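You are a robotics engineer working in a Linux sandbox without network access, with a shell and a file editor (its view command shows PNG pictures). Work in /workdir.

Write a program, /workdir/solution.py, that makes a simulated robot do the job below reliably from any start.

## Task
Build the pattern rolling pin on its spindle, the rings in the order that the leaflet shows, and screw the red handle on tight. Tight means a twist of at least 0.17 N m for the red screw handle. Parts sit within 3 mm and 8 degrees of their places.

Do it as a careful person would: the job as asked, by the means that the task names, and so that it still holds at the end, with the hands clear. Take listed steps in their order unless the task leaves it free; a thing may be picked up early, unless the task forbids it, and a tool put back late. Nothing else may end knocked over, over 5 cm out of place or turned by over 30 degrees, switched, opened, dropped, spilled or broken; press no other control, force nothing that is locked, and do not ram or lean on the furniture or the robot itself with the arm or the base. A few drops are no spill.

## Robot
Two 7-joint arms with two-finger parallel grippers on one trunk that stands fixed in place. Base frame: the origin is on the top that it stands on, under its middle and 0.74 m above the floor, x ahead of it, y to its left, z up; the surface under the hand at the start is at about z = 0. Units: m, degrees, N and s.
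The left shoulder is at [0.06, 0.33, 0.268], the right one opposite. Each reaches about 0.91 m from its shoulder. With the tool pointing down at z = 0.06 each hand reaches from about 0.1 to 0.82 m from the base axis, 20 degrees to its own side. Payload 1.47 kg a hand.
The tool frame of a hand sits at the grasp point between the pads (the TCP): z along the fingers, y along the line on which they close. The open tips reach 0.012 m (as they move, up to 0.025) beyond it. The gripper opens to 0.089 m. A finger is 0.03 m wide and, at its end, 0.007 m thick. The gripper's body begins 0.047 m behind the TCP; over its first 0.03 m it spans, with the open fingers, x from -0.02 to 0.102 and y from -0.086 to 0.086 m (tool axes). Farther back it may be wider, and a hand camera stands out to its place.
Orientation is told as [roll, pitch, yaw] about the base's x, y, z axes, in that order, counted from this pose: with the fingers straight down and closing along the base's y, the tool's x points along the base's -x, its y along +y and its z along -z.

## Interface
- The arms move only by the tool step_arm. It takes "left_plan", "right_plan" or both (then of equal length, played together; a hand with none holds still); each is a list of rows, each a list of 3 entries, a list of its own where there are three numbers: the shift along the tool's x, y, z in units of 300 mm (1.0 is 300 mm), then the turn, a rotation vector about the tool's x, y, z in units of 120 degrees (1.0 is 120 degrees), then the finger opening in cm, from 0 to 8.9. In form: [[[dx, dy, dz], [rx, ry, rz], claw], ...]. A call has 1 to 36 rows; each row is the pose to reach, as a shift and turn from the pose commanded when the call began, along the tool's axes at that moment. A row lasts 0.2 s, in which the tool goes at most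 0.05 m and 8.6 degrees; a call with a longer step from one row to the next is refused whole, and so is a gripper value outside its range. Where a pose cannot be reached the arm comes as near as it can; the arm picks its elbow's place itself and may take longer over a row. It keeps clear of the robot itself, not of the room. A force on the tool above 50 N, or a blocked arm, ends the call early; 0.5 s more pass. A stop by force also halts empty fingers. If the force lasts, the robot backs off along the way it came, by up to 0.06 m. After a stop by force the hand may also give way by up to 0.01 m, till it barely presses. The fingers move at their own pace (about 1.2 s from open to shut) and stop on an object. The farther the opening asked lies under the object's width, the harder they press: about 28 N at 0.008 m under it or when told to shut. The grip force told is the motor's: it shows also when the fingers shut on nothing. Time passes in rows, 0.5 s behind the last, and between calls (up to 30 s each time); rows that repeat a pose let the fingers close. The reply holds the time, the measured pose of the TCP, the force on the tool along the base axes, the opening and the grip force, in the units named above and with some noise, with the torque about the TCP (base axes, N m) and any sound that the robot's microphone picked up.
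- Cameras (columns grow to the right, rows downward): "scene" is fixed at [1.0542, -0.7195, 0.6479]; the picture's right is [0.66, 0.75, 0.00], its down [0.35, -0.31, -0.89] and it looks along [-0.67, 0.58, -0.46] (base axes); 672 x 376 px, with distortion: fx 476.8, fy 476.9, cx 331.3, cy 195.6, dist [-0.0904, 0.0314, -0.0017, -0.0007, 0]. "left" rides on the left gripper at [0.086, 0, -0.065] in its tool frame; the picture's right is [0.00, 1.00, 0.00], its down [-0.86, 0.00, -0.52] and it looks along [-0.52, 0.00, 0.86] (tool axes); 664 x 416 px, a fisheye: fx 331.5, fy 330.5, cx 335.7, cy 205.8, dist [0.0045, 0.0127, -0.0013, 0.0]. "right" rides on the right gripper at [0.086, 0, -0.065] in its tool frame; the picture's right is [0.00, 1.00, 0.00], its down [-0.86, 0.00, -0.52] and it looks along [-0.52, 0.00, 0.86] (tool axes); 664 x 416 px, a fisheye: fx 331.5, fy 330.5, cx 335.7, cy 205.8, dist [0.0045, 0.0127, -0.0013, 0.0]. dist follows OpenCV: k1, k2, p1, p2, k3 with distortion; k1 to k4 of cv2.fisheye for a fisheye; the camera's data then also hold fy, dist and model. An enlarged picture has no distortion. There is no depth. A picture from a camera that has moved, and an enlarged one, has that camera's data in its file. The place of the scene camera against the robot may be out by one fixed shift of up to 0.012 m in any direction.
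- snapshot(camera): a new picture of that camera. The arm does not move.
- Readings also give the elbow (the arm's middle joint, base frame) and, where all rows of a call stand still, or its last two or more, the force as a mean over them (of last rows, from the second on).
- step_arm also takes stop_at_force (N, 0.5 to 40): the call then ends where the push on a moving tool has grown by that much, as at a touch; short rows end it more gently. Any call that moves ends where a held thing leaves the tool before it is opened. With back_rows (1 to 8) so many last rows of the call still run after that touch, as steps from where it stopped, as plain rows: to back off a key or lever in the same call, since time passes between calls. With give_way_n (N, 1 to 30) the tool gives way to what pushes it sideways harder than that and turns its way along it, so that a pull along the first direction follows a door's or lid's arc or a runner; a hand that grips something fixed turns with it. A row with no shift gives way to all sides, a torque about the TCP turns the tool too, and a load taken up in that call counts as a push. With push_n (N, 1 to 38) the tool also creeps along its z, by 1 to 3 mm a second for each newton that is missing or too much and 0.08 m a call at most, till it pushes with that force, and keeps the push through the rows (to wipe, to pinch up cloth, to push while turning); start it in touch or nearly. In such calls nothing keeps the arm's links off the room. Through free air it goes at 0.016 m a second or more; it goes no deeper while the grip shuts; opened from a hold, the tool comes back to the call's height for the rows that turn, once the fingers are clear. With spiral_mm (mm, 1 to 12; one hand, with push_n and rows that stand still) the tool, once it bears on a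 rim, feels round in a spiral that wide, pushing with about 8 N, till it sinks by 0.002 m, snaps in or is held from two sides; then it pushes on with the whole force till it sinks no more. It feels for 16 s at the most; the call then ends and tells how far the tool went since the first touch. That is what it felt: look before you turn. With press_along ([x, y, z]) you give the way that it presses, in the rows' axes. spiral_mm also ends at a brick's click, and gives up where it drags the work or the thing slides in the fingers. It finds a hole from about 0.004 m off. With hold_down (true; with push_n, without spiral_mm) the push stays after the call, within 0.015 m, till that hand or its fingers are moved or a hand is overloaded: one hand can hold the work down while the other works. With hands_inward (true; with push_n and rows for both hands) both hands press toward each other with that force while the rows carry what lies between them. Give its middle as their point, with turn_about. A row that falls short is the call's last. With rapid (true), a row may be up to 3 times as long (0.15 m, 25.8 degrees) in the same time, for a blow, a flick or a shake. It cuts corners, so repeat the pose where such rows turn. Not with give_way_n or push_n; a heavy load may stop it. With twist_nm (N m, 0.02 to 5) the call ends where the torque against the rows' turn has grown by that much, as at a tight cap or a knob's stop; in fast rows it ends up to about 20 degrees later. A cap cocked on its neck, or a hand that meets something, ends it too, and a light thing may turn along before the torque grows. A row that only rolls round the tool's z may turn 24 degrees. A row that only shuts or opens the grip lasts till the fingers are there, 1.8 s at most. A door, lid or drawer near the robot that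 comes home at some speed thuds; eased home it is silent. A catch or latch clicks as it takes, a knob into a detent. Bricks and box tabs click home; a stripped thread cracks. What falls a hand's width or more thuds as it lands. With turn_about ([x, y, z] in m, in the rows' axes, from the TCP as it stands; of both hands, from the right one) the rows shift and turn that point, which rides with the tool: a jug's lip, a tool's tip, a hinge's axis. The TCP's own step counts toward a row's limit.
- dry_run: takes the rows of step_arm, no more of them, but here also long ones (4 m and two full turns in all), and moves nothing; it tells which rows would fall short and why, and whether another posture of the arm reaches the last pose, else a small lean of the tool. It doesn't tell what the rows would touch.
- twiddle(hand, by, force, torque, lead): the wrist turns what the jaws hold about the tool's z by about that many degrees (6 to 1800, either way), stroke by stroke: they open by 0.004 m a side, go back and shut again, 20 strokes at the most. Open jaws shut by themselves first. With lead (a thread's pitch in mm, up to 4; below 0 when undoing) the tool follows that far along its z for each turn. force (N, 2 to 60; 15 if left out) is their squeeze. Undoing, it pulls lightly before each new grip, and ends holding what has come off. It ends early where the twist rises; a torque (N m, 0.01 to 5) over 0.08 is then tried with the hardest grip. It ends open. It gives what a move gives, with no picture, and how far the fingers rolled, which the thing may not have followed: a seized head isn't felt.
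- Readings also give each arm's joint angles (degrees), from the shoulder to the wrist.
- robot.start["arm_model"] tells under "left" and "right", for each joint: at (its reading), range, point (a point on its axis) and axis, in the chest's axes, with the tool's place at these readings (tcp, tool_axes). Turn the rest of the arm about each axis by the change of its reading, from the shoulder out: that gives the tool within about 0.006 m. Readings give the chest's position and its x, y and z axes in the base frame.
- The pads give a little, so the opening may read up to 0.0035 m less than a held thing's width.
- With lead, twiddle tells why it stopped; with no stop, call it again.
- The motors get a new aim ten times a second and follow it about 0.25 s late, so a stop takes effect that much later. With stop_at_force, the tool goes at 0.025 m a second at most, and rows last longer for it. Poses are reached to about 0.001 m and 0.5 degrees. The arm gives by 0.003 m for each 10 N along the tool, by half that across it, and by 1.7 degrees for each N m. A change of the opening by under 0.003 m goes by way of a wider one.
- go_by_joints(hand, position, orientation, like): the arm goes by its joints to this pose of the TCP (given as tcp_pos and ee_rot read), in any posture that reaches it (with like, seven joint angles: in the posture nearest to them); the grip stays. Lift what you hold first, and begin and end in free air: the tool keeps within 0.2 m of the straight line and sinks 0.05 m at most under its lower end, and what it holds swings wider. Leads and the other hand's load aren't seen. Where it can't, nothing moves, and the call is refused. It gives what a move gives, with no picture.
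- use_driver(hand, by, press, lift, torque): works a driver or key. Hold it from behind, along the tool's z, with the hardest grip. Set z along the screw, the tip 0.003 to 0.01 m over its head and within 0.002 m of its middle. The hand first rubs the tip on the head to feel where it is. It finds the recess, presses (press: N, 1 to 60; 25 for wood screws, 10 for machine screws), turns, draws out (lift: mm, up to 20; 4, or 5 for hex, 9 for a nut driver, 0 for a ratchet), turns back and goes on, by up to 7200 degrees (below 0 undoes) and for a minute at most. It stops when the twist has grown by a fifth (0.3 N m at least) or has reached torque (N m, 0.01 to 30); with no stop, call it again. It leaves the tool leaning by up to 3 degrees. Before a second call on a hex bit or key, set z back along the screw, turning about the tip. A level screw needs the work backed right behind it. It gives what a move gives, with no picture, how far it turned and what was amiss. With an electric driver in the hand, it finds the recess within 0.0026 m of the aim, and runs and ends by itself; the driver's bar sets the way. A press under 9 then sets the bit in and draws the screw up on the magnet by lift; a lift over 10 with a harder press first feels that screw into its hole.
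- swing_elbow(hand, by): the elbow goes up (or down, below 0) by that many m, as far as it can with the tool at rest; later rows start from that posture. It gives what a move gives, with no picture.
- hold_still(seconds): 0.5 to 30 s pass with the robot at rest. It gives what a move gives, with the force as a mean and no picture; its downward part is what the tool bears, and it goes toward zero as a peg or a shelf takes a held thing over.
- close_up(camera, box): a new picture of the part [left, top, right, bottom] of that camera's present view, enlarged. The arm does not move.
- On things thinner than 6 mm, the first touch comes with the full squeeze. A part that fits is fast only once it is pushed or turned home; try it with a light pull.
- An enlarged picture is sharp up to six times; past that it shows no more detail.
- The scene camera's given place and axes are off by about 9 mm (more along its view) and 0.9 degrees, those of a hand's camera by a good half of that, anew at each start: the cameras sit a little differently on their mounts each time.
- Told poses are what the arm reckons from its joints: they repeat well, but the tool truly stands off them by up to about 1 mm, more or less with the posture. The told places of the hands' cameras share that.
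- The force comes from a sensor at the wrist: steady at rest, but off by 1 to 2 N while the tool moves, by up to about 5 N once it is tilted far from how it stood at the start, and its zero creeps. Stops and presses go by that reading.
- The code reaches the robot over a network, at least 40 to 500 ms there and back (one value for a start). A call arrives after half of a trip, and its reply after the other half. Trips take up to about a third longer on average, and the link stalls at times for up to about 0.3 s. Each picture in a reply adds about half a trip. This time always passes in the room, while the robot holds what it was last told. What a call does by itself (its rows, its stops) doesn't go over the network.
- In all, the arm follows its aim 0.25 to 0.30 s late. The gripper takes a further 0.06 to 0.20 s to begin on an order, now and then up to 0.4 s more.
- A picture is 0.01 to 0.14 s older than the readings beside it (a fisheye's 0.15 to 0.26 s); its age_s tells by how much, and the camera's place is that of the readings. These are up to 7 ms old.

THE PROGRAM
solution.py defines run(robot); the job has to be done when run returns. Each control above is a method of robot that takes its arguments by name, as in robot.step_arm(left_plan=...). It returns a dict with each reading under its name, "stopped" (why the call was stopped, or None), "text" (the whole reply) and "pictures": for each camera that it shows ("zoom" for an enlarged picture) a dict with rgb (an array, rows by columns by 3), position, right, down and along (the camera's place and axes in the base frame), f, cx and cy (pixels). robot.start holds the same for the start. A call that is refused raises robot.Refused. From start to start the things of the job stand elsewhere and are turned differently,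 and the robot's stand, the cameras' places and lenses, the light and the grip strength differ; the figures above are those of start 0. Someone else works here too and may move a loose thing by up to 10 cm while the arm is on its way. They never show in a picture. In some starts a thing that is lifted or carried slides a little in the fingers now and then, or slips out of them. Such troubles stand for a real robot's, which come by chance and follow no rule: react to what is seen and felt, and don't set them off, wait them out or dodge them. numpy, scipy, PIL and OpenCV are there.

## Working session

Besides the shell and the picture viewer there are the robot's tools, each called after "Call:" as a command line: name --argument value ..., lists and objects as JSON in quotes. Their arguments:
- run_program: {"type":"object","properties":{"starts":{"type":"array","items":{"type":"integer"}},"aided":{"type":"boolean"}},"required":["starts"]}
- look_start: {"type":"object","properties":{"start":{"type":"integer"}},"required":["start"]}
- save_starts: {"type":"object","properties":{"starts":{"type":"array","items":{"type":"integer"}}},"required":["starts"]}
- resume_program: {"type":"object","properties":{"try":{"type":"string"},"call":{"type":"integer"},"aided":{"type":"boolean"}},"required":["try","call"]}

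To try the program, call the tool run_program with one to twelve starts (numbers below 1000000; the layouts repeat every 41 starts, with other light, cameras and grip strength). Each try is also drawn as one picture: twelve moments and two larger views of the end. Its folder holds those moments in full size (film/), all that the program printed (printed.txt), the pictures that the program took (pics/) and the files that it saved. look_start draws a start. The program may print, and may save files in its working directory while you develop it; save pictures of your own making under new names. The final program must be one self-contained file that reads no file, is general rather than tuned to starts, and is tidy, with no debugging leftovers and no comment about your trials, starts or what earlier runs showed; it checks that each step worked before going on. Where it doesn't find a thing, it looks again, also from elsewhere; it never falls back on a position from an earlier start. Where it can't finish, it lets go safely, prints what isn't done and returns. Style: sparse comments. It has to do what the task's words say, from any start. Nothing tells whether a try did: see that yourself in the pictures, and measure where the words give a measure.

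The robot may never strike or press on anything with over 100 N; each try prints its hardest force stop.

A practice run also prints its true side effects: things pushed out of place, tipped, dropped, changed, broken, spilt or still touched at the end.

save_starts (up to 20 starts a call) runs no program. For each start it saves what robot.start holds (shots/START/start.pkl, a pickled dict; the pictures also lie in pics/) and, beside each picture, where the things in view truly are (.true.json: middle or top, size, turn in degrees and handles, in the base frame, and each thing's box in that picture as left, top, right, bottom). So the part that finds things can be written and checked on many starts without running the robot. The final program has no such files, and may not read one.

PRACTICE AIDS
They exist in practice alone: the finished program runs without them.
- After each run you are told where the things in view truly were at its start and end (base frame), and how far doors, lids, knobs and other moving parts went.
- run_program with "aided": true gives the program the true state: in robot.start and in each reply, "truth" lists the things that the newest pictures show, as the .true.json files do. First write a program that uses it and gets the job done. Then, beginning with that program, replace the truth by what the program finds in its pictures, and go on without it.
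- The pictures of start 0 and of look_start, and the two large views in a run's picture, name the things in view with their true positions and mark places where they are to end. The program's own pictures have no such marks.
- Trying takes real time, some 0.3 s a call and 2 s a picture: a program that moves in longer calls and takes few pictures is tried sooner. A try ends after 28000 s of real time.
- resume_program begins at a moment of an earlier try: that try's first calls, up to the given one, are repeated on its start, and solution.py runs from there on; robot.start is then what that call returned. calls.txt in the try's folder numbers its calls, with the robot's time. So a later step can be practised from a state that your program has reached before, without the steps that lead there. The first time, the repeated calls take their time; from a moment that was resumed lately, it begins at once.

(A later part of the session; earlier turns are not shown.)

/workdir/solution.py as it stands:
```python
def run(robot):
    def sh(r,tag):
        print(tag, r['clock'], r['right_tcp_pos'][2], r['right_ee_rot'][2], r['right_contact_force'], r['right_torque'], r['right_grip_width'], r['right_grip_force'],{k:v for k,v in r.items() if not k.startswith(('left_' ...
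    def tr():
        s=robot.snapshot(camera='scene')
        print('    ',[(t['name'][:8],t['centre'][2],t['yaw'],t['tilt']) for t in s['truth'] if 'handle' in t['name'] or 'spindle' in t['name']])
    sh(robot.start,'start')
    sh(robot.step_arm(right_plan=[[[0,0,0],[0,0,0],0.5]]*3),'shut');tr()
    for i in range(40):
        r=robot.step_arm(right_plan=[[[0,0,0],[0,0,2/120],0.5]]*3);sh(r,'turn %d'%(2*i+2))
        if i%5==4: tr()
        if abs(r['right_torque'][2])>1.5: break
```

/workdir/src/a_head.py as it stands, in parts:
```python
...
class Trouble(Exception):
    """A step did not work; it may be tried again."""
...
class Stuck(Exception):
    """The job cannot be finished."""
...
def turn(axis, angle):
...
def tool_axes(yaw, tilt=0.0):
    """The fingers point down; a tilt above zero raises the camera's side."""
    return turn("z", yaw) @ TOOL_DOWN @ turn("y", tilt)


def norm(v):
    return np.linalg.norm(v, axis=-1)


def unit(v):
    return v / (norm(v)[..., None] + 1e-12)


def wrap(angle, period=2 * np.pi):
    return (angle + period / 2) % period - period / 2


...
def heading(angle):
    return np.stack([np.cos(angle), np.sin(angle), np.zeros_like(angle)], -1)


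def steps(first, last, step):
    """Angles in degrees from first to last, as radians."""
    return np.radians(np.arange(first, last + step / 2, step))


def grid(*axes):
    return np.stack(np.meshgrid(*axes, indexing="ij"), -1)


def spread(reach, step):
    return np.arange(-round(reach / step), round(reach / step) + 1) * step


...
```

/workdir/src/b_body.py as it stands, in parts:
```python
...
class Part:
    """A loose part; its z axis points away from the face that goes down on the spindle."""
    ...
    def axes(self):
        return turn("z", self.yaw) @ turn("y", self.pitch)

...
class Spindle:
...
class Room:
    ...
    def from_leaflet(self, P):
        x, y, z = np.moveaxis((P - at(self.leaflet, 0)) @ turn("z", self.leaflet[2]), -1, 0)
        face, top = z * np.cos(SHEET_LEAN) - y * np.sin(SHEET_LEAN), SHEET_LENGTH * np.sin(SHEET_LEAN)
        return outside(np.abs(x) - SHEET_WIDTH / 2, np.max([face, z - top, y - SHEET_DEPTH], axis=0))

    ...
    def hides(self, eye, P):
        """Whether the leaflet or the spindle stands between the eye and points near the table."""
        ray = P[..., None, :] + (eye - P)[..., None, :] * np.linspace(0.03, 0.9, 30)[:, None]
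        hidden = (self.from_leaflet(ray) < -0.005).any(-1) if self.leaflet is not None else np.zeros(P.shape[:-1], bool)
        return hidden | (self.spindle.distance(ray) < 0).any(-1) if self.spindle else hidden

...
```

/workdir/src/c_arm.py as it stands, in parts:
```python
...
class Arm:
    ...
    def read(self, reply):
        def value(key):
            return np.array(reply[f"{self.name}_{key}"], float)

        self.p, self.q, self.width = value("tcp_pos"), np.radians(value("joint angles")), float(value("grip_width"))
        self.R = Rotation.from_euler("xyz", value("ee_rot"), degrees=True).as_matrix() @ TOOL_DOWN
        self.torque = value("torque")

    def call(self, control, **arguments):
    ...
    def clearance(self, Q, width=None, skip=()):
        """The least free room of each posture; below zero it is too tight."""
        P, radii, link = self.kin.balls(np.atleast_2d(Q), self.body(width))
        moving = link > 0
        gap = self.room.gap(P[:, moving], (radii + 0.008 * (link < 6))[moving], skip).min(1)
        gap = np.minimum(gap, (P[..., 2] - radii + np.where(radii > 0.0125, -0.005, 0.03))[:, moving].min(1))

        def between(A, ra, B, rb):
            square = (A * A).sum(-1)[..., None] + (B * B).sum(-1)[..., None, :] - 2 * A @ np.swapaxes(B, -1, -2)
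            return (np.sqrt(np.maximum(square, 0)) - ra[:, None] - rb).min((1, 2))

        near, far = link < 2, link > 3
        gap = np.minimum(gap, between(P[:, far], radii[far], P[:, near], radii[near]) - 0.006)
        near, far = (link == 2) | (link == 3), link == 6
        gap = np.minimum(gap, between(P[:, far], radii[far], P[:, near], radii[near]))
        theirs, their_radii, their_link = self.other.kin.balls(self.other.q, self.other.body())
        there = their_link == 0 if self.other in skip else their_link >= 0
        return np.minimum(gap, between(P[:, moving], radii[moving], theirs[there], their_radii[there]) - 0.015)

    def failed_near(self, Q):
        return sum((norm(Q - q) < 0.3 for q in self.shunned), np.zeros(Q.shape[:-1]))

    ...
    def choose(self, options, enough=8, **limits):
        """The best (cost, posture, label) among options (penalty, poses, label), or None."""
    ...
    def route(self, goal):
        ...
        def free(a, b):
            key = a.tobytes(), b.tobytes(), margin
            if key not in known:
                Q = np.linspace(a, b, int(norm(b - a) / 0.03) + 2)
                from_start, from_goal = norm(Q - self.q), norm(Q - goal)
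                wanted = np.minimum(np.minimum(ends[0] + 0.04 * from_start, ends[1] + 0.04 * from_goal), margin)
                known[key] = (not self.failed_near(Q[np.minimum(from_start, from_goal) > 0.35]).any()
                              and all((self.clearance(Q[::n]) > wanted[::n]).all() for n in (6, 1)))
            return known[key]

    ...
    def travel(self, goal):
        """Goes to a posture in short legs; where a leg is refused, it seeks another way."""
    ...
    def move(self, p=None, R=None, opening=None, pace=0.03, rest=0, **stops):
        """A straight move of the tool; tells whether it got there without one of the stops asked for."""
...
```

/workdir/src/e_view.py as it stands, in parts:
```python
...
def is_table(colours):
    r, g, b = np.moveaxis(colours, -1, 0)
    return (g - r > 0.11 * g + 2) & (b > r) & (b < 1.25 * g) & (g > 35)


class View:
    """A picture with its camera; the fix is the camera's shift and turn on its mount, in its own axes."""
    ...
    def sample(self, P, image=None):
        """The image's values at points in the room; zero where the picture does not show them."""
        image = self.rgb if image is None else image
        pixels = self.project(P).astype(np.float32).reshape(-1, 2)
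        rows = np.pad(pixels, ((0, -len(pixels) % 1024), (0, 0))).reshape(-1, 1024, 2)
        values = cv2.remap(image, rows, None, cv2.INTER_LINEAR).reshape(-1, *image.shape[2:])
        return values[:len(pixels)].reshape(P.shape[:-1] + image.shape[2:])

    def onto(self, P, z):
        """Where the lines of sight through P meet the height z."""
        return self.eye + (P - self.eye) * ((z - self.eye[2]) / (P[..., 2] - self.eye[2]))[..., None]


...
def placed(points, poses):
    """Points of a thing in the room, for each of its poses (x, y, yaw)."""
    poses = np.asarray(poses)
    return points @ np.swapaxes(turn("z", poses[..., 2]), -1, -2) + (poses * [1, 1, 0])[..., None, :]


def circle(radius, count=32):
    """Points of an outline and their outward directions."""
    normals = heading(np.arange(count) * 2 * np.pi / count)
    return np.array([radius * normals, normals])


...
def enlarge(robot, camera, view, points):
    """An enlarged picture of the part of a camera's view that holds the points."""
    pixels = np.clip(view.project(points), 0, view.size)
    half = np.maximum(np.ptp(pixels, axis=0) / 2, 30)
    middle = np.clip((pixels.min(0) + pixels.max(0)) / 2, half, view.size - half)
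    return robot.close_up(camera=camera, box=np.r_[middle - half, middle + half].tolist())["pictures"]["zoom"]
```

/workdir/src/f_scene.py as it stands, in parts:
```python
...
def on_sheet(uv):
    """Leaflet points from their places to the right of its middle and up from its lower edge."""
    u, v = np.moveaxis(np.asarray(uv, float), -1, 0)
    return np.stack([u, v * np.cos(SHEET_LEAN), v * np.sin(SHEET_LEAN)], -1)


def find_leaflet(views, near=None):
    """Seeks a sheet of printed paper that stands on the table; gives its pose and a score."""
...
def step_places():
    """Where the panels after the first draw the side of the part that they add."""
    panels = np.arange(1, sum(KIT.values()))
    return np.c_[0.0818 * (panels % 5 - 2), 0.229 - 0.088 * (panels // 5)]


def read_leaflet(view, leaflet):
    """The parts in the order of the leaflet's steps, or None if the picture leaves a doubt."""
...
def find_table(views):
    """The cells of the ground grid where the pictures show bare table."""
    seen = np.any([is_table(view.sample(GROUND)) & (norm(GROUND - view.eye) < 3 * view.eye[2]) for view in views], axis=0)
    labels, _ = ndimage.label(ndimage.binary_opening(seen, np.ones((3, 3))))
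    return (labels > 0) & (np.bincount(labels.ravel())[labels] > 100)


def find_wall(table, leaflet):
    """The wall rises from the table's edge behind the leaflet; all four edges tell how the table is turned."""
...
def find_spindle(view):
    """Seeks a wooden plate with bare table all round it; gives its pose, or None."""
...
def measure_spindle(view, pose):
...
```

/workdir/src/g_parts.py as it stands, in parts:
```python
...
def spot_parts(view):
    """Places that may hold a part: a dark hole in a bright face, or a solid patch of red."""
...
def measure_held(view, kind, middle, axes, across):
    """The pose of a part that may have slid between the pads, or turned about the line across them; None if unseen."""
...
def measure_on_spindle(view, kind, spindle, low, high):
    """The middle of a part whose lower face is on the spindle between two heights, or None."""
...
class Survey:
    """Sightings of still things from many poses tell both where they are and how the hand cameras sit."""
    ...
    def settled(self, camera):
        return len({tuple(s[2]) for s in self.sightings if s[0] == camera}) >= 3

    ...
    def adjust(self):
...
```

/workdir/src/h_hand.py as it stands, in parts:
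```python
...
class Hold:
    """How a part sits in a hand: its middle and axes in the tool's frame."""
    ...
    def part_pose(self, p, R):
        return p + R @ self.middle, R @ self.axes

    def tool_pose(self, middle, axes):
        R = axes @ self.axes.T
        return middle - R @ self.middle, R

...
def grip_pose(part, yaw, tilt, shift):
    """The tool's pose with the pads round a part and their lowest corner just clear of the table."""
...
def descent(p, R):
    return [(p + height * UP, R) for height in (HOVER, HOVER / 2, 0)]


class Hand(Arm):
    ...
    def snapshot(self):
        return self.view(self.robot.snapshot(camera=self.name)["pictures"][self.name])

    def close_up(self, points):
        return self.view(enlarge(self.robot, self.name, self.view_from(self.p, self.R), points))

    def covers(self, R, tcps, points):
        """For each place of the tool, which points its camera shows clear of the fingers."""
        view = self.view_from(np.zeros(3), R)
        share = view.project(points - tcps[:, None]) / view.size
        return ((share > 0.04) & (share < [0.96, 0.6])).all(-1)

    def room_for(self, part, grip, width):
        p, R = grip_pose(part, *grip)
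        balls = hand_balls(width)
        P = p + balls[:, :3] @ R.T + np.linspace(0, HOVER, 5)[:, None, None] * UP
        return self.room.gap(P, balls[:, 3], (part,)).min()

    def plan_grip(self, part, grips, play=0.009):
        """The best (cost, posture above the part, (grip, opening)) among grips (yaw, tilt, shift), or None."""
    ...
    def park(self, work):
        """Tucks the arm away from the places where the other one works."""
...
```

```bash
cd /workdir && python3 - <<'EOF'
s=open('src/c_arm.py').read()
s=s.replace('''        gap = np.minimum(gap, (P[..., 2] - radii + np.where(radii > 0.0125, -0.005, 0.03))[:, moving].min(1))
''','''        floor = np.where(radii > 0.0125, 0.005, -0.03) if self.room.spindle else TIP_Z * (link > 2)
        gap = np.minimum(gap, (P[..., 2] - radii - floor)[:, moving].min(1))
''')
s=s.replace('''                known[key] = (not self.failed_near(Q[np.minimum(from_start, from_goal) > 0.35]).any()
''','''                tcp = self.kin.pose(Q)[0]
                lowest = np.min([p[2] + 0.5 * norm((tcp - p)[:, :2]) for p in self.kin.pose(np.array([self.q, goal]))[0]], 0)
                known[key] = ((tcp[:, 2] > np.minimum(lowest, 0.16) - 0.02).all()
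                              and not self.failed_near(Q[np.minimum(from_start, from_goal) > 0.35]).any()
''')
open('src/c_arm.py','w').write(s)
EOF
cat > src/i_job.py <<'EOF'


# ---------------------------------------------------------------- looking about

class Lookout:
    def __init__(self, robot):
        self.robot, self.room, self.survey = robot, Room(), Survey()
        self.hands = left, right = [Hand(robot, name, self.room, self.survey) for name in ("left", "right")]
        left.other, right.other = right, left
        self.builder, self.needed = right, KIT.copy()
        self.table = np.zeros(GROUND.shape[:2], bool)
        self.focus = np.array([0.35, 0.0])

    def get_bearings(self):
        """Finds the leaflet and the wall before an arm goes anywhere."""
        room, hand = self.room, self.builder
        scene, *views = (View(self.robot.start["pictures"][name]) for name in ("scene", "left", "right"))
        for roll in steps(-135, 135, 90):
            leaflet, score = find_leaflet([scene, *views])
            if score > 1.0:
                break
            hand.travel(np.r_[hand.q[:6], roll])
            views.append(hand.snapshot())
        self.table = find_table(views)
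        if score <= 1.0 or not self.table.any():
            raise Stuck("the leaflet is not to be seen")
        room.leaflet, room.wall = leaflet, find_wall(self.table, leaflet)
        self.builder = min(self.hands, key=lambda h: h.kin.shoulder @ room.wall[0] + 0.2 * (h is not hand))
        guess = next((pose for pose in map(find_spindle, [*views, scene]) if pose is not None), None)
        self.focus = self.focus if guess is None else guess[:2]

    def give_turn(self, hand):
        if not hand.other.parked:
            hand.other.park([part.xy for part in self.room.parts] + list(self.focus + circle(0.2, 8)[0][:, :2]))

    def go_to_best(self, hand, options, **limits):
        """Goes to the first pose of the best option; gives its label."""
        self.give_turn(hand)
        found = hand.choose(options, **limits)
        if not found:
            raise Trouble(f"the {hand.name} arm reaches none of the poses")
        hand.travel(found[1])
        return found[2]

    def identify(self, hand, view, point, measure):
        """The part that a picture shows about a point; one that is known already is given as it is."""
        room, distance = self.room, norm(point - view.eye)
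        leeway = 0.003 + 0.012 * distance if self.survey.settled(hand.camera) else 0.028
        fellows = [p for p in room.parts if (p.kind == "handle") == (measure is measure_handle)]
        known = min(fellows, key=lambda p: norm(p.xy - view.onto(point, p.middle[2])[:2]), default=None)
        if distance < 0.25:
            part = measure(view, point, room)
        elif known and norm(known.xy - view.onto(point, known.middle[2])[:2]) < 0.028:
            part = measure(view, point, room, known.kind)
        elif KIT - Counter(p.kind for p in room.parts) & self.needed:
            view = hand.close_up(point + circle(0.06, 8)[0])
            part = measure(view, point, room)
        else:
            part = None
        if part is None or not self.needed[part.kind]:
            return None
        top = part.middle + (part.kind != "handle") * part.height / 2 * UP
        if known and (known.kind, known.lying) == (part.kind, part.lying) and norm(known.xy - part.xy) < leeway:
            known.yaw += wrap(part.yaw - known.yaw, np.pi if part.lying else np.pi / 2)
            part = known
        else:
            room.parts = [p for p in room.parts if norm(p.xy - part.xy) > 0.028 and (p.kind != part.kind or KIT[p.kind] > 1)]
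            room.parts.append(part)
        self.survey.add(hand.camera, view, part, top, 3 if part.kind == "handle" else 1)
        return part

    def observe(self, hand):
        """Brings the room up to date with what a hand's camera shows; gives the view and the parts in it."""
        room, view = self.room, hand.snapshot()
        if room.spindle is None:
            pose = find_spindle(view)
            room.spindle = None if pose is None else Spindle(pose, pose[2])
        for part in list(room.parts):
            face = part.middle + circle(0.006 if part.kind == "handle" else 0.013, 12)[0]
            if self.survey.settled(hand.camera) and is_table(view.sample(face)).all() and not room.hides(view.eye, face).any():
                room.parts.remove(part)
        seen = []
        for points, measure in zip(spot_parts(view), (measure_holed, measure_handle)):
            for point in points:
                if not room.hides(view.eye, point) and all(part.distance(point) > 0.005 for part in seen):
                    seen += filter(None, [self.identify(hand, view, point, measure)])
        self.survey.adjust()
        self.table |= find_table([view])
        return view, seen

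    def search(self, content, focus, reach):
        """Looks from ever new places round the focus until it is content."""
        interest = np.exp(-(norm(GROUND - at(focus, 0)) / reach) ** 2) + 0.01
        interest *= (self.room.from_leaflet(GROUND + 0.01 * UP) > 0) & (GROUND @ self.room.wall[0] < self.room.wall[1])
        tcps = grid(np.arange(0.1, 0.75, 0.08), spread(0.5, 0.1), [0.36, 0.46]).reshape(-1, 3)
        for hand in [self.builder] * 6 + [self.builder.other] * 3:
            if content():
                return True
            cells, worth = GROUND[::3, ::3], ndimage.uniform_filter(interest, 3)[::3, ::3]
            cells, worth = cells[worth > 0.02 * worth.max()], worth[worth > 0.02 * worth.max()]
            steep = norm(cells - tcps[:, None]) < 1.45 * tcps[:, 2:]
            leans = [tool_axes(yaw, 0.25) for yaw in steps(0, 330, 30)]
            gains = np.array([(hand.covers(R, tcps, cells) & steep) @ worth for R in leans])
            try:
                self.go_to_best(hand, [(-8 * gains[i, j] / gains.max(), [(tcps[j], leans[i])], None)
                                       for i, j in zip(*np.nonzero(gains))], enough=20)
            except Trouble as trouble:
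                print(f"Looking round: {trouble}.")
                continue
            view, _ = self.observe(hand)
            shown = hand.covers(hand.R, hand.p[None], GROUND.reshape(-1, 3)).reshape(interest.shape)
            shown &= norm(GROUND - hand.p) < 1.45 * hand.p[2]
            interest[shown] *= np.where(is_table(view.sample(GROUND[shown])), 0.03, 0.4)
        return content()

    def survey_spindle(self):
        """Looks at the spindle from several sides, which also shows how the camera sits."""
        room = self.room
        if not self.search(lambda: room.spindle, self.focus, 0.35):
            raise Stuck("the spindle is not to be seen")
        spindle, yaws = room.spindle, []
        self.focus = spindle.xy
        over = [(0, [(at(spindle.xy, z), tool_axes(yaw)) for z in (0.33, 0.26, 0.19)], None) for yaw in steps(0, 270, 90)]
        if not self.builder.choose(over, skip=(spindle, self.builder.other)):
            self.builder = self.builder.other
        hand = self.builder
        for side in np.radians([0, 120, -120, 60, -60, 180]):
            options = [(abs(yaw - side), [(at(at(spindle.xy, 0) - 0.05 * heading(yaw), 0.31), tool_axes(yaw))], None)
                       for yaw in side + steps(-30, 30, 15)]
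            try:
                self.go_to_best(hand, options)
            except Trouble as trouble:
                print(f"Looking at the spindle: {trouble}.")
                continue
            self.observe(hand)
            view = hand.close_up(at(spindle.xy, 0.02) + circle(0.1, 8)[0])
            pose = measure_spindle(view, np.r_[spindle.xy, spindle.yaw])
            if pose is not None:
                yaws.append(pose[2])
                self.survey.add(hand.camera, view, spindle, at(pose, PLATE[2] / 2))
                self.survey.adjust()
                spindle.yaw = np.mean(yaws)
            if len(yaws) == 3:
                break
        if len(yaws) < 2:
            raise Stuck("the spindle cannot be measured")
        room.wall = find_wall(self.table, room.leaflet)

    def read_order(self):
        leaflet, hand = self.room.leaflet, self.builder
        sheet = placed(on_sheet(grid([-0.25, 0.25], [-0.03, 0.32]).reshape(-1, 2)), leaflet)
        panels = placed(on_sheet(step_places()), leaflet)
        facing = turn("z", leaflet[2]) @ [0, -np.sin(SHEET_LEAN), np.cos(SHEET_LEAN)]
        tcps = grid(np.arange(0.1, 0.85, 0.06), spread(0.48, 0.06), [0.32, 0.42]).reshape(-1, 3)
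        squint = np.arccos(unit(tcps[:, None] - panels) @ facing).max(1)
        tried = []
        for _ in range(5):
            options = []
            for R in (tool_axes(leaflet[2] + yaw, tilt) for yaw in steps(30, 150, 20) for tilt in steps(-45, 0, 15)):
                for i in np.nonzero(hand.covers(R, tcps, panels).all(1) & (squint < 1.2))[0]:
                    penalty = 3 * squint[i] + 3 * norm(tcps[i] - panels).max() + 3 * sum(norm(tcps[i] - p) < 0.15 for p in tried)
                    options.append((penalty, [(tcps[i], R)], tcps[i]))
            try:
                tried.append(self.go_to_best(hand, options, enough=20))
                order = read_leaflet(hand.close_up(sheet), leaflet)
            except Trouble as trouble:
                print(f"Reading the leaflet: {trouble}.")
                order = None
            order = order or read_leaflet(View(enlarge(self.robot, "scene", View(self.robot.start["pictures"]["scene"]), sheet)), leaflet)
            if order:
                return order
        raise Stuck("the leaflet cannot be read")
EOF
cat > src/j_build.py <<'EOF'


# ---------------------------------------------------------------- the job

def grips_for(part, tilts=(0.0,), shifts=(0.0,), step=10):
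    yaws = part.yaw + (steps(0, 270, 90) if part.kind == "handle" else steps(0, 360 - step, step))
    return [(yaw, tilt, shift) for tilt in tilts for shift in shifts for yaw in yaws]


class Job(Lookout):
    def grasp(self, hand, part, plan):
        _, posture, (grip, width) = plan
        self.give_turn(hand)
        hand.travel(posture)
        hand.move(opening=max(width, 0.06))
        self.focus, aim, yaw = part.xy, part.xy, part.yaw
        if part not in self.observe(hand)[1]:
            self.forget(part)
            raise Trouble("it is no longer where it was")
        if part.kind == "handle":
            grip = (grip[0] + part.yaw - yaw, *grip[1:])
        if hand.room_for(part, grip, width) < -0.001 or norm(part.xy - aim) > 0.012:
            raise Trouble("there is no room for the fingers")
        p, R = grip_pose(part, *grip)
        hand.move(p + HOVER * UP, R, width)
        hand.move(p, pace=0.01, stop_at_force=6)
        self.forget(part)
        if hand.p[2] > p[2] + 0.003:
            raise Trouble("the fingers met something")
        self.shut(hand, part)
        hand.move(hand.aim_p + HOVER * UP)

    @staticmethod
    def shut(hand, part):
        hand.move(opening=2 * part.radius - 0.012, rest=1)
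        if not -0.005 < hand.width - 2 * part.radius < 0.004:
            raise Trouble("the fingers did not get it")
        hand.hold = Hold(part.kind, (part.middle, part.axes), (hand.p, hand.R))

    def forget(self, part):
        self.room.parts = [p for p in self.room.parts if p is not part]

    def let_go(self, hand):
        hand.hold = None
        hand.move(opening=hand.width + 0.018, rest=1)

    def withdraw(self, hand):
        """Raises a hand clear of the table and the spindle."""
        on_spindle = norm(hand.p[:2] - self.room.spindle.xy) < 0.03
        z = max(TIP_Z, self.room.spindle.level) + (0.09 if hand.hold else 0.05) if on_spindle else 0.085
        if hand.p[2] < z - 0.005:
            hand.move(at(hand.aim_p, z))

    def set_down(self, hand):
        """Puts the held part on a bare spot where the builder can take it from straight above."""
        room, hold = self.room, hand.hold
        bare = GROUND[ndimage.binary_erosion(ndimage.binary_closing(self.table, iterations=4), iterations=7)][::3]
        free = np.minimum(room.gap(bare + 0.005 * UP), 0.08)
        cost = norm(bare - at(room.spindle.xy, 0)) + 0.5 * norm(bare - at(hand.p, 0)) - 8 * free
        tried = []
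        for spot in bare[free > 0.04][cost[free > 0.04].argsort()]:
            if len(tried) < 30 and all(norm(spot - other) > 0.05 for other in tried):
                tried.append(spot)
                part = Part(hold.kind, spot)
                options = [(0, descent(*hold.tool_pose(part.middle, turn("z", yaw))), yaw) for yaw in steps(0, 340, 20)]
                found = hand.choose(options, 18, width=hand.width + 0.018, skip=(hand.other,))
                if found and self.builder.plan_grip(part, grips_for(part, step=45)):
                    break
        else:
            raise Trouble("there is no free spot for it")
        self.give_turn(hand)
        hand.travel(found[1])
        self.focus, part.yaw = part.xy, found[2]
        hand.move(hand.aim_p - (HOVER + 0.003) * UP, pace=0.01, stop_at_force=4)
        self.let_go(hand)
        room.parts.append(part)
        hand.move(hand.aim_p + HOVER * UP)

    def bring_nearer(self, part):
        """Moves a part to a better spot, with whichever hand and lean can get at it."""
        for tilts, shifts, play in ((steps(0, 30, 15), (0,), 0.009), (np.radians([-20, -10, 40, 50]), (0,), 0.009),
                                    (steps(-20, 50, 10), (-0.007, 0, 0.007), 0.005)):
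            plans = [(hand.plan_grip(part, grips_for(part, tilts, shifts), play), hand) for hand in self.hands]
            plans = [(plan[0] + (hand is not self.builder), hand, plan) for plan, hand in plans if plan]
            if plans:
                _, hand, plan = min(plans, key=first)
                self.grasp(hand, part, plan)
                self.set_down(hand)
                return True
        return False

    def pick(self, kind):
        """Gets a part of that kind into the builder's hand, with the fingers straight down."""
        room, hand = self.room, self.builder
        for _ in range(4):
            if not self.search(lambda: any(p.kind == kind for p in room.parts), self.focus, 0.15):
                raise Stuck(f"no {kind} part is to be seen")
            parts = [p for p in room.parts if p.kind == kind]
            plans = [(hand.plan_grip(part, grips_for(part)), part) for part in parts if part.pitch == 0]
            plans = [(plan[0], part, plan) for plan, part in plans if plan]
            if plans:
                return self.grasp(hand, *min(plans, key=first)[1:])
            neighbours = [p for p in room.parts if p.kind != kind and norm(p.xy - parts[0].xy) < 0.11]
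            if not any(map(self.bring_nearer, parts + sorted(neighbours, key=lambda p: norm(p.xy - parts[0].xy)))):
                break
        raise Trouble("no hand can get at it")

    def on_axis(self, bottom, yaw, offset=(0, 0)):
        """The tool's pose that has the held part in line with the spindle, with its lower face at a height."""
        hold = self.builder.hold
        return hold.tool_pose(at(self.room.spindle.xy + offset, bottom + SIZES[hold.kind][1] / 2), turn("z", yaw))

    def bottom(self):
        hand = self.builder
        return hand.hold.part_pose(hand.p, hand.R)[0][2] - SIZES[hand.hold.kind][1] / 2

    def check_hold(self):
        hand = self.builder
        kind, (middle, axes) = hand.hold.kind, hand.hold.part_pose(hand.p, hand.R)
        view = hand.close_up(middle + grid(*[[-0.032, 0.032]] * 3).reshape(-1, 3))
        pose = measure_held(view, kind, middle, axes, hand.R[:, 1])
        if pose is None:
            raise Trouble("it does not sit in the fingers as it should")
        hand.hold = Hold(kind, pose, (hand.p, hand.R))
        if hand.hold.axes[2, 2] > -np.cos(0.3):
            raise Trouble("it has tipped in the fingers")

    def offer(self):
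        """Brings the held part over the tip, its hole in line with the shaft; gives its yaw."""
        spindle = self.room.spindle
        options = [(0, [self.on_axis(z, yaw) for z in (0.262, 0.215, max(spindle.level, 0.17))], yaw)
                   for yaw in spindle.yaw + steps(0, 270, 90)]
        self.focus = spindle.xy
        return self.go_to_best(self.builder, options, touch=(spindle,))

    def lower_on_tip(self, yaw, depth, force):
        """Lowers the held part until it touches or is at a depth; where it meets the tip, it tries beside that."""
        hand = self.builder
        for offset in [(0, 0), *circle(0.003, 6)[0][:, :2]]:
            self.check_hold()
            hand.move(*self.on_axis(TIP_Z + 0.006, yaw, offset))
            hand.move(*self.on_axis(depth(), yaw, offset), pace=0.008, stop_at_force=force)
            if self.bottom() < TIP_Z - 0.005:
                return
            hand.move(*self.on_axis(TIP_Z + 0.015, yaw, offset))
        raise Trouble("its hole does not find the tip")

    def thread(self, yaw):
        hand, spindle = self.builder, self.room.spindle

        def depth():
            below_tcp = hand.p[2] - self.bottom()
            return max(spindle.level - 0.003, TIP_Z + 0.004 - PALM - below_tcp)

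        if self.bottom() > TIP_Z:
            self.lower_on_tip(yaw, depth, 6)
        for twist in np.radians([0, 7, -7, 14, -14, 25, -25, 38, -38]):
            if self.bottom() < max(spindle.level + 0.0035, depth() + 0.004):
                self.let_go(hand)
                return self.withdraw(hand)
            hand.move(*self.on_axis(SHOULDER_Z + 0.004, yaw + twist))
            hand.move(*self.on_axis(depth(), yaw + twist), pace=0.008, stop_at_force=6)
        raise Trouble("it does not go on to the square shaft")

    def screw(self, yaw):
        hand, spindle = self.builder, self.room.spindle
        if self.bottom() > TIP_Z:
            self.lower_on_tip(yaw, lambda: SHOULDER_Z - 0.004, 4)
        hand.hold = None
        for _ in range(4):
            if hand.call("twiddle", hand=hand.name, by=900, lead=THREAD_PITCH * 1000, force=20, torque=TIGHT)["stopped"]:
                break
        hand.opening = hand.width
        self.tight = self.test_twist()
        self.let_go(hand)
        hand.move(at(hand.aim_p, SHOULDER_Z + 0.11))

    def test_twist(self):
        """Whether the handle holds against a twist; the spindle is then eased back to the middle of its play."""
        hand = self.builder
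        yaw = np.arctan2(-hand.R[1, 0], -hand.R[0, 0])
        hand.move(at(self.room.spindle.xy, hand.p[2]), tool_axes(yaw), rest=1)
        idle = hand.torque[2]
        hand.move(opening=0.005, rest=1)
        for _ in range(14):
            if hand.torque[2] - idle > 0.8 * TIGHT:
                hand.move(R=hand.aim_R @ turn("z", -np.radians(4.5)))
                return True
            hand.move(R=hand.aim_R @ turn("z", np.radians(1)), rest=1)
        return False

    def look_at_stack(self, kind):
        """The part of that kind on top of the stack, or None."""
        hand, spindle = self.builder, self.room.spindle
        if norm(hand.p[:2] - spindle.xy) > 0.02:
            self.go_to_best(hand, [(0, [(at(spindle.xy, 0.33), tool_axes(yaw))], None) for yaw in steps(0, 330, 30)])
        view = hand.snapshot()
        seat = SHOULDER_Z if kind == "handle" else spindle.level
        for low, high in ((seat - 0.002, seat + 0.002), (seat, TIP_Z)):
            middle = measure_on_spindle(view, kind, spindle, low, high)
            if middle is not None:
                return Part(kind, middle, spindle.yaw, floor=middle[2] - SIZES[kind][1] / 2), view

    def fit(self, kind):
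        hand, spindle = self.builder, self.room.spindle
        offered = self.tight = False
        for _ in range(12):
            try:
                self.free_hands()
                part, view = offered and self.look_at_stack(kind) or (None, None)
                seat = SHOULDER_Z if kind == "handle" else spindle.level
                if part and part.floor < seat + 0.003 and (kind != "handle" or self.tight):
                    if kind != "handle":
                        self.survey.add(hand.camera, view, spindle, view.onto(part.middle, seat + part.height / 2))
                        self.survey.adjust()
                    spindle.level = seat + part.height
                    self.needed[kind] -= 1
                    return
                if part:
                    yaw = self.take_on_spindle(part)
                else:
                    offered = False
                    self.pick(kind)
                    offered = True
                    yaw = self.offer()
                (self.screw if kind == "handle" else self.thread)(yaw)
            except Trouble as trouble:
                print(f"The {kind} part: {trouble}.")
        raise Stuck(f"the {kind} part could not be fitted")

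    def take_on_spindle(self, part):
        hand = self.builder
        yaw = np.arctan2(-hand.R[1, 0], -hand.R[0, 0])
        p, R = grip_pose(part, yaw, 0.0, 0.0)
        hand.move(at(p, hand.aim_p[2]), R, 2 * part.radius + 0.018)
        if p[2] < TIP_Z + 0.004 - PALM or not hand.move(p, pace=0.01, stop_at_force=6):
            raise Trouble("it is caught on the spindle, out of the fingers' reach")
        self.shut(hand, part)
        self.check_hold()
        return self.room.spindle.yaw

    def free_hands(self):
        for hand in self.hands:
            if not hand.parked:
                if not hand.hold and hand.opening < hand.width + 0.002 and hand.width < 0.05:
                    self.focus = hand.p[:2]
                    self.let_go(hand)
                self.withdraw(hand)
            if hand.hold:
                self.set_down(hand)

    def build(self):
        self.get_bearings()
        self.survey_spindle()
        if not self.search(lambda: not KIT - Counter(p.kind for p in self.room.parts), self.room.spindle.xy, 0.35):
            print("Some parts have not been seen yet.")
        order = self.read_order()
        print("The leaflet's order:", ", ".join(order))
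        for kind in order:
            self.fit(kind)


def run(robot):
    job = Job(robot)
    try:
        job.build()
        print("The rolling pin is built and its handle is tight.")
    except (Stuck, Trouble) as reason:
        print(f"Not done: {reason}. Not fitted: {', '.join(job.needed.elements())}.")
        try:
            job.free_hands()
        except Trouble as trouble:
            print(f"Letting go: {trouble}.")
EOF
cat > dev/wrap.py <<'EOF'


# ================= DEV =================
import pickle,time,traceback,sys
np.set_printoptions(precision=4,suppress=True,linewidth=200)
def kind_of(n):
    for k in ('spacer','disc','handle')+RINGS:
        if k in n: return k
class Log:
    def __init__(s,robot): s.r=robot;s.start=robot.start;s.Refused=robot.Refused;s.n=0;s.log={};s.truth=robot.start.get('truth');s.t=0;s.f=open('dev.txt','w')
    def say(s,*a): print('#%d %.0fs'%(s.n,s.t),*a,file=s.f,flush=True)
    def __getattr__(s,name):
        def f(**kw):
            try: r=getattr(s.r,name)(**kw)
            except s.Refused as e:
                s.say('REFUSED',name,e,kw if name!='step_arm' else '');raise
            s.n+=1;s.t=r.get('clock',s.t)
            if r.get('pictures'): s.truth=r.get('truth')
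            s.log[s.n]=(name,kw,{k:({c:{a:b for a,b in p.items() if a!='rgb'} for c,p in v.items()} if k=='pictures' else v) for k,v in r.items() if k!='text'})
            ex={k:v for k,v in r.items() if not k.startswith(('left_','right_','chest','text','clock','truth','pictures','left joints','right joints','stopped in','taken')) and v is not None}
            if ex and name not in('close_up','snapshot'): s.say('  ',name,str(ex)[:170])
            if name=='go_by_joints':
                d=np.array(r[kw['hand']+'_joint angles'])-kw['like']
                if abs(d).max()>8: s.say('   like off',d.round())
            return r
        return f
LOG=None
def nearest_true(kind,P):
    c=[t for t in (LOG.truth or []) if kind_of(t['name'])==kind]
    return min(c,key=lambda t:norm(np.array(t['centre'])-P),default=None)
def err(kind,middle,axes):
    t=nearest_true(kind,middle)
    if not t: return ''
    return 'err %s yaw %.1f truetilt %s'%(((middle-t['centre'])*1000).round(1),np.degrees(wrap(np.arctan2(axes[1,0],axes[0,0])-np.radians(t['yaw']),np.pi/2)),t['tilt'])
def hook(cls,name,after=None,before=None):
    old=getattr(cls,name)
    def new(self,*a,**k):
        b=before(self,*a) if before else None
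        try: r=old(self,*a,**k)
        except Trouble as e:
            LOG.say(name,'TROUBLE',e);raise
        if after: after(self,r,b,*a)
        return r
    setattr(cls,name,new)
def _obs(self,r,b,hand):
    worst=max([(norm(np.array(nearest_true(p.kind,p.middle)['centre'])-p.middle),p.kind) for p in r[1] if nearest_true(p.kind,p.middle)],default=(0,''))
    LOG.say('observe',hand.name,hand.p.round(2),'seen',len(r[1]),'known',len(self.room.parts),'worst %.1f %s'%(worst[0]*1000,worst[1]),'fix',(self.survey.fixes[hand.camera]*1000).round(1))
hook(Job,'observe',_obs)
hook(Job,'get_bearings',lambda s,r,b:LOG.say('bearings',s.room.leaflet,s.room.wall,s.builder.name,s.focus))
hook(Job,'survey_spindle',lambda s,r,b:LOG.say('spindle',s.room.spindle.xy,np.degrees(s.room.spindle.yaw).round(1),s.builder.name,s.room.wall))
hook(Job,'read_order',lambda s,r,b:LOG.say('order',r))
hook(Job,'grasp',None,lambda s,h,p,plan:LOG.say('GRASP',h.name,p.kind,p.xy,'cost %.1f'%plan[0],np.degrees(plan[2][0][:2]).round(),plan[2][0][2],np.degrees(plan[1]).round()))
hook(Job,'set_down',lambda s,r,b,h:LOG.say('set down',s.focus))
def _ch(s,r,b):
    h=s.builder;H=h.hold
    LOG.say('hold',H.kind,'moved',((H.middle-b.middle)*1000).round(1),np.degrees(Rotation.from_matrix(H.axes@b.axes.T).as_rotvec()).round(1),err(H.kind,*H.part_pose(h.p,h.R)))
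hook(Job,'check_hold',_ch,lambda s:s.builder.hold)
hook(Job,'lower_on_tip',lambda s,r,b,*a:LOG.say('lowered to %.4f'%s.bottom(),'level %.4f'%s.room.spindle.level,s.room.spindle.xy))
hook(Job,'look_at_stack',lambda s,r,b,k:LOG.say('stack',k,r and ('%.4f'%r[0].floor,err(k,r[0].middle,r[0].axes))))
hook(Job,'test_twist',lambda s,r,b:LOG.say('twist',r,s.builder.p))
hook(Job,'offer');hook(Job,'thread');hook(Job,'screw')
_run=run
def run(robot):
    global LOG
    LOG=Log(robot);t=time.process_time()
    try: _run(LOG)
    except Exception: traceback.print_exc(file=sys.stdout)
    finally:
        pickle.dump(LOG.log,open('log.pkl','wb'));LOG.say('cpu %.0f'%(time.process_time()-t))
EOF
cat > mk.sh <<'EOF'
#!/bin/sh
cd /workdir
if [ "$1" = final ]; then cat src/[a-z]_*.py > solution.py; else cat src/[a-z]_*.py dev/wrap.py > solution.py; fi
python3 -c "import ast;ast.parse(open('solution.py').read())" && wc -l solution.py
EOF
chmod +x mk.sh; ./mk.sh
```

```text
1504 solution.py
```

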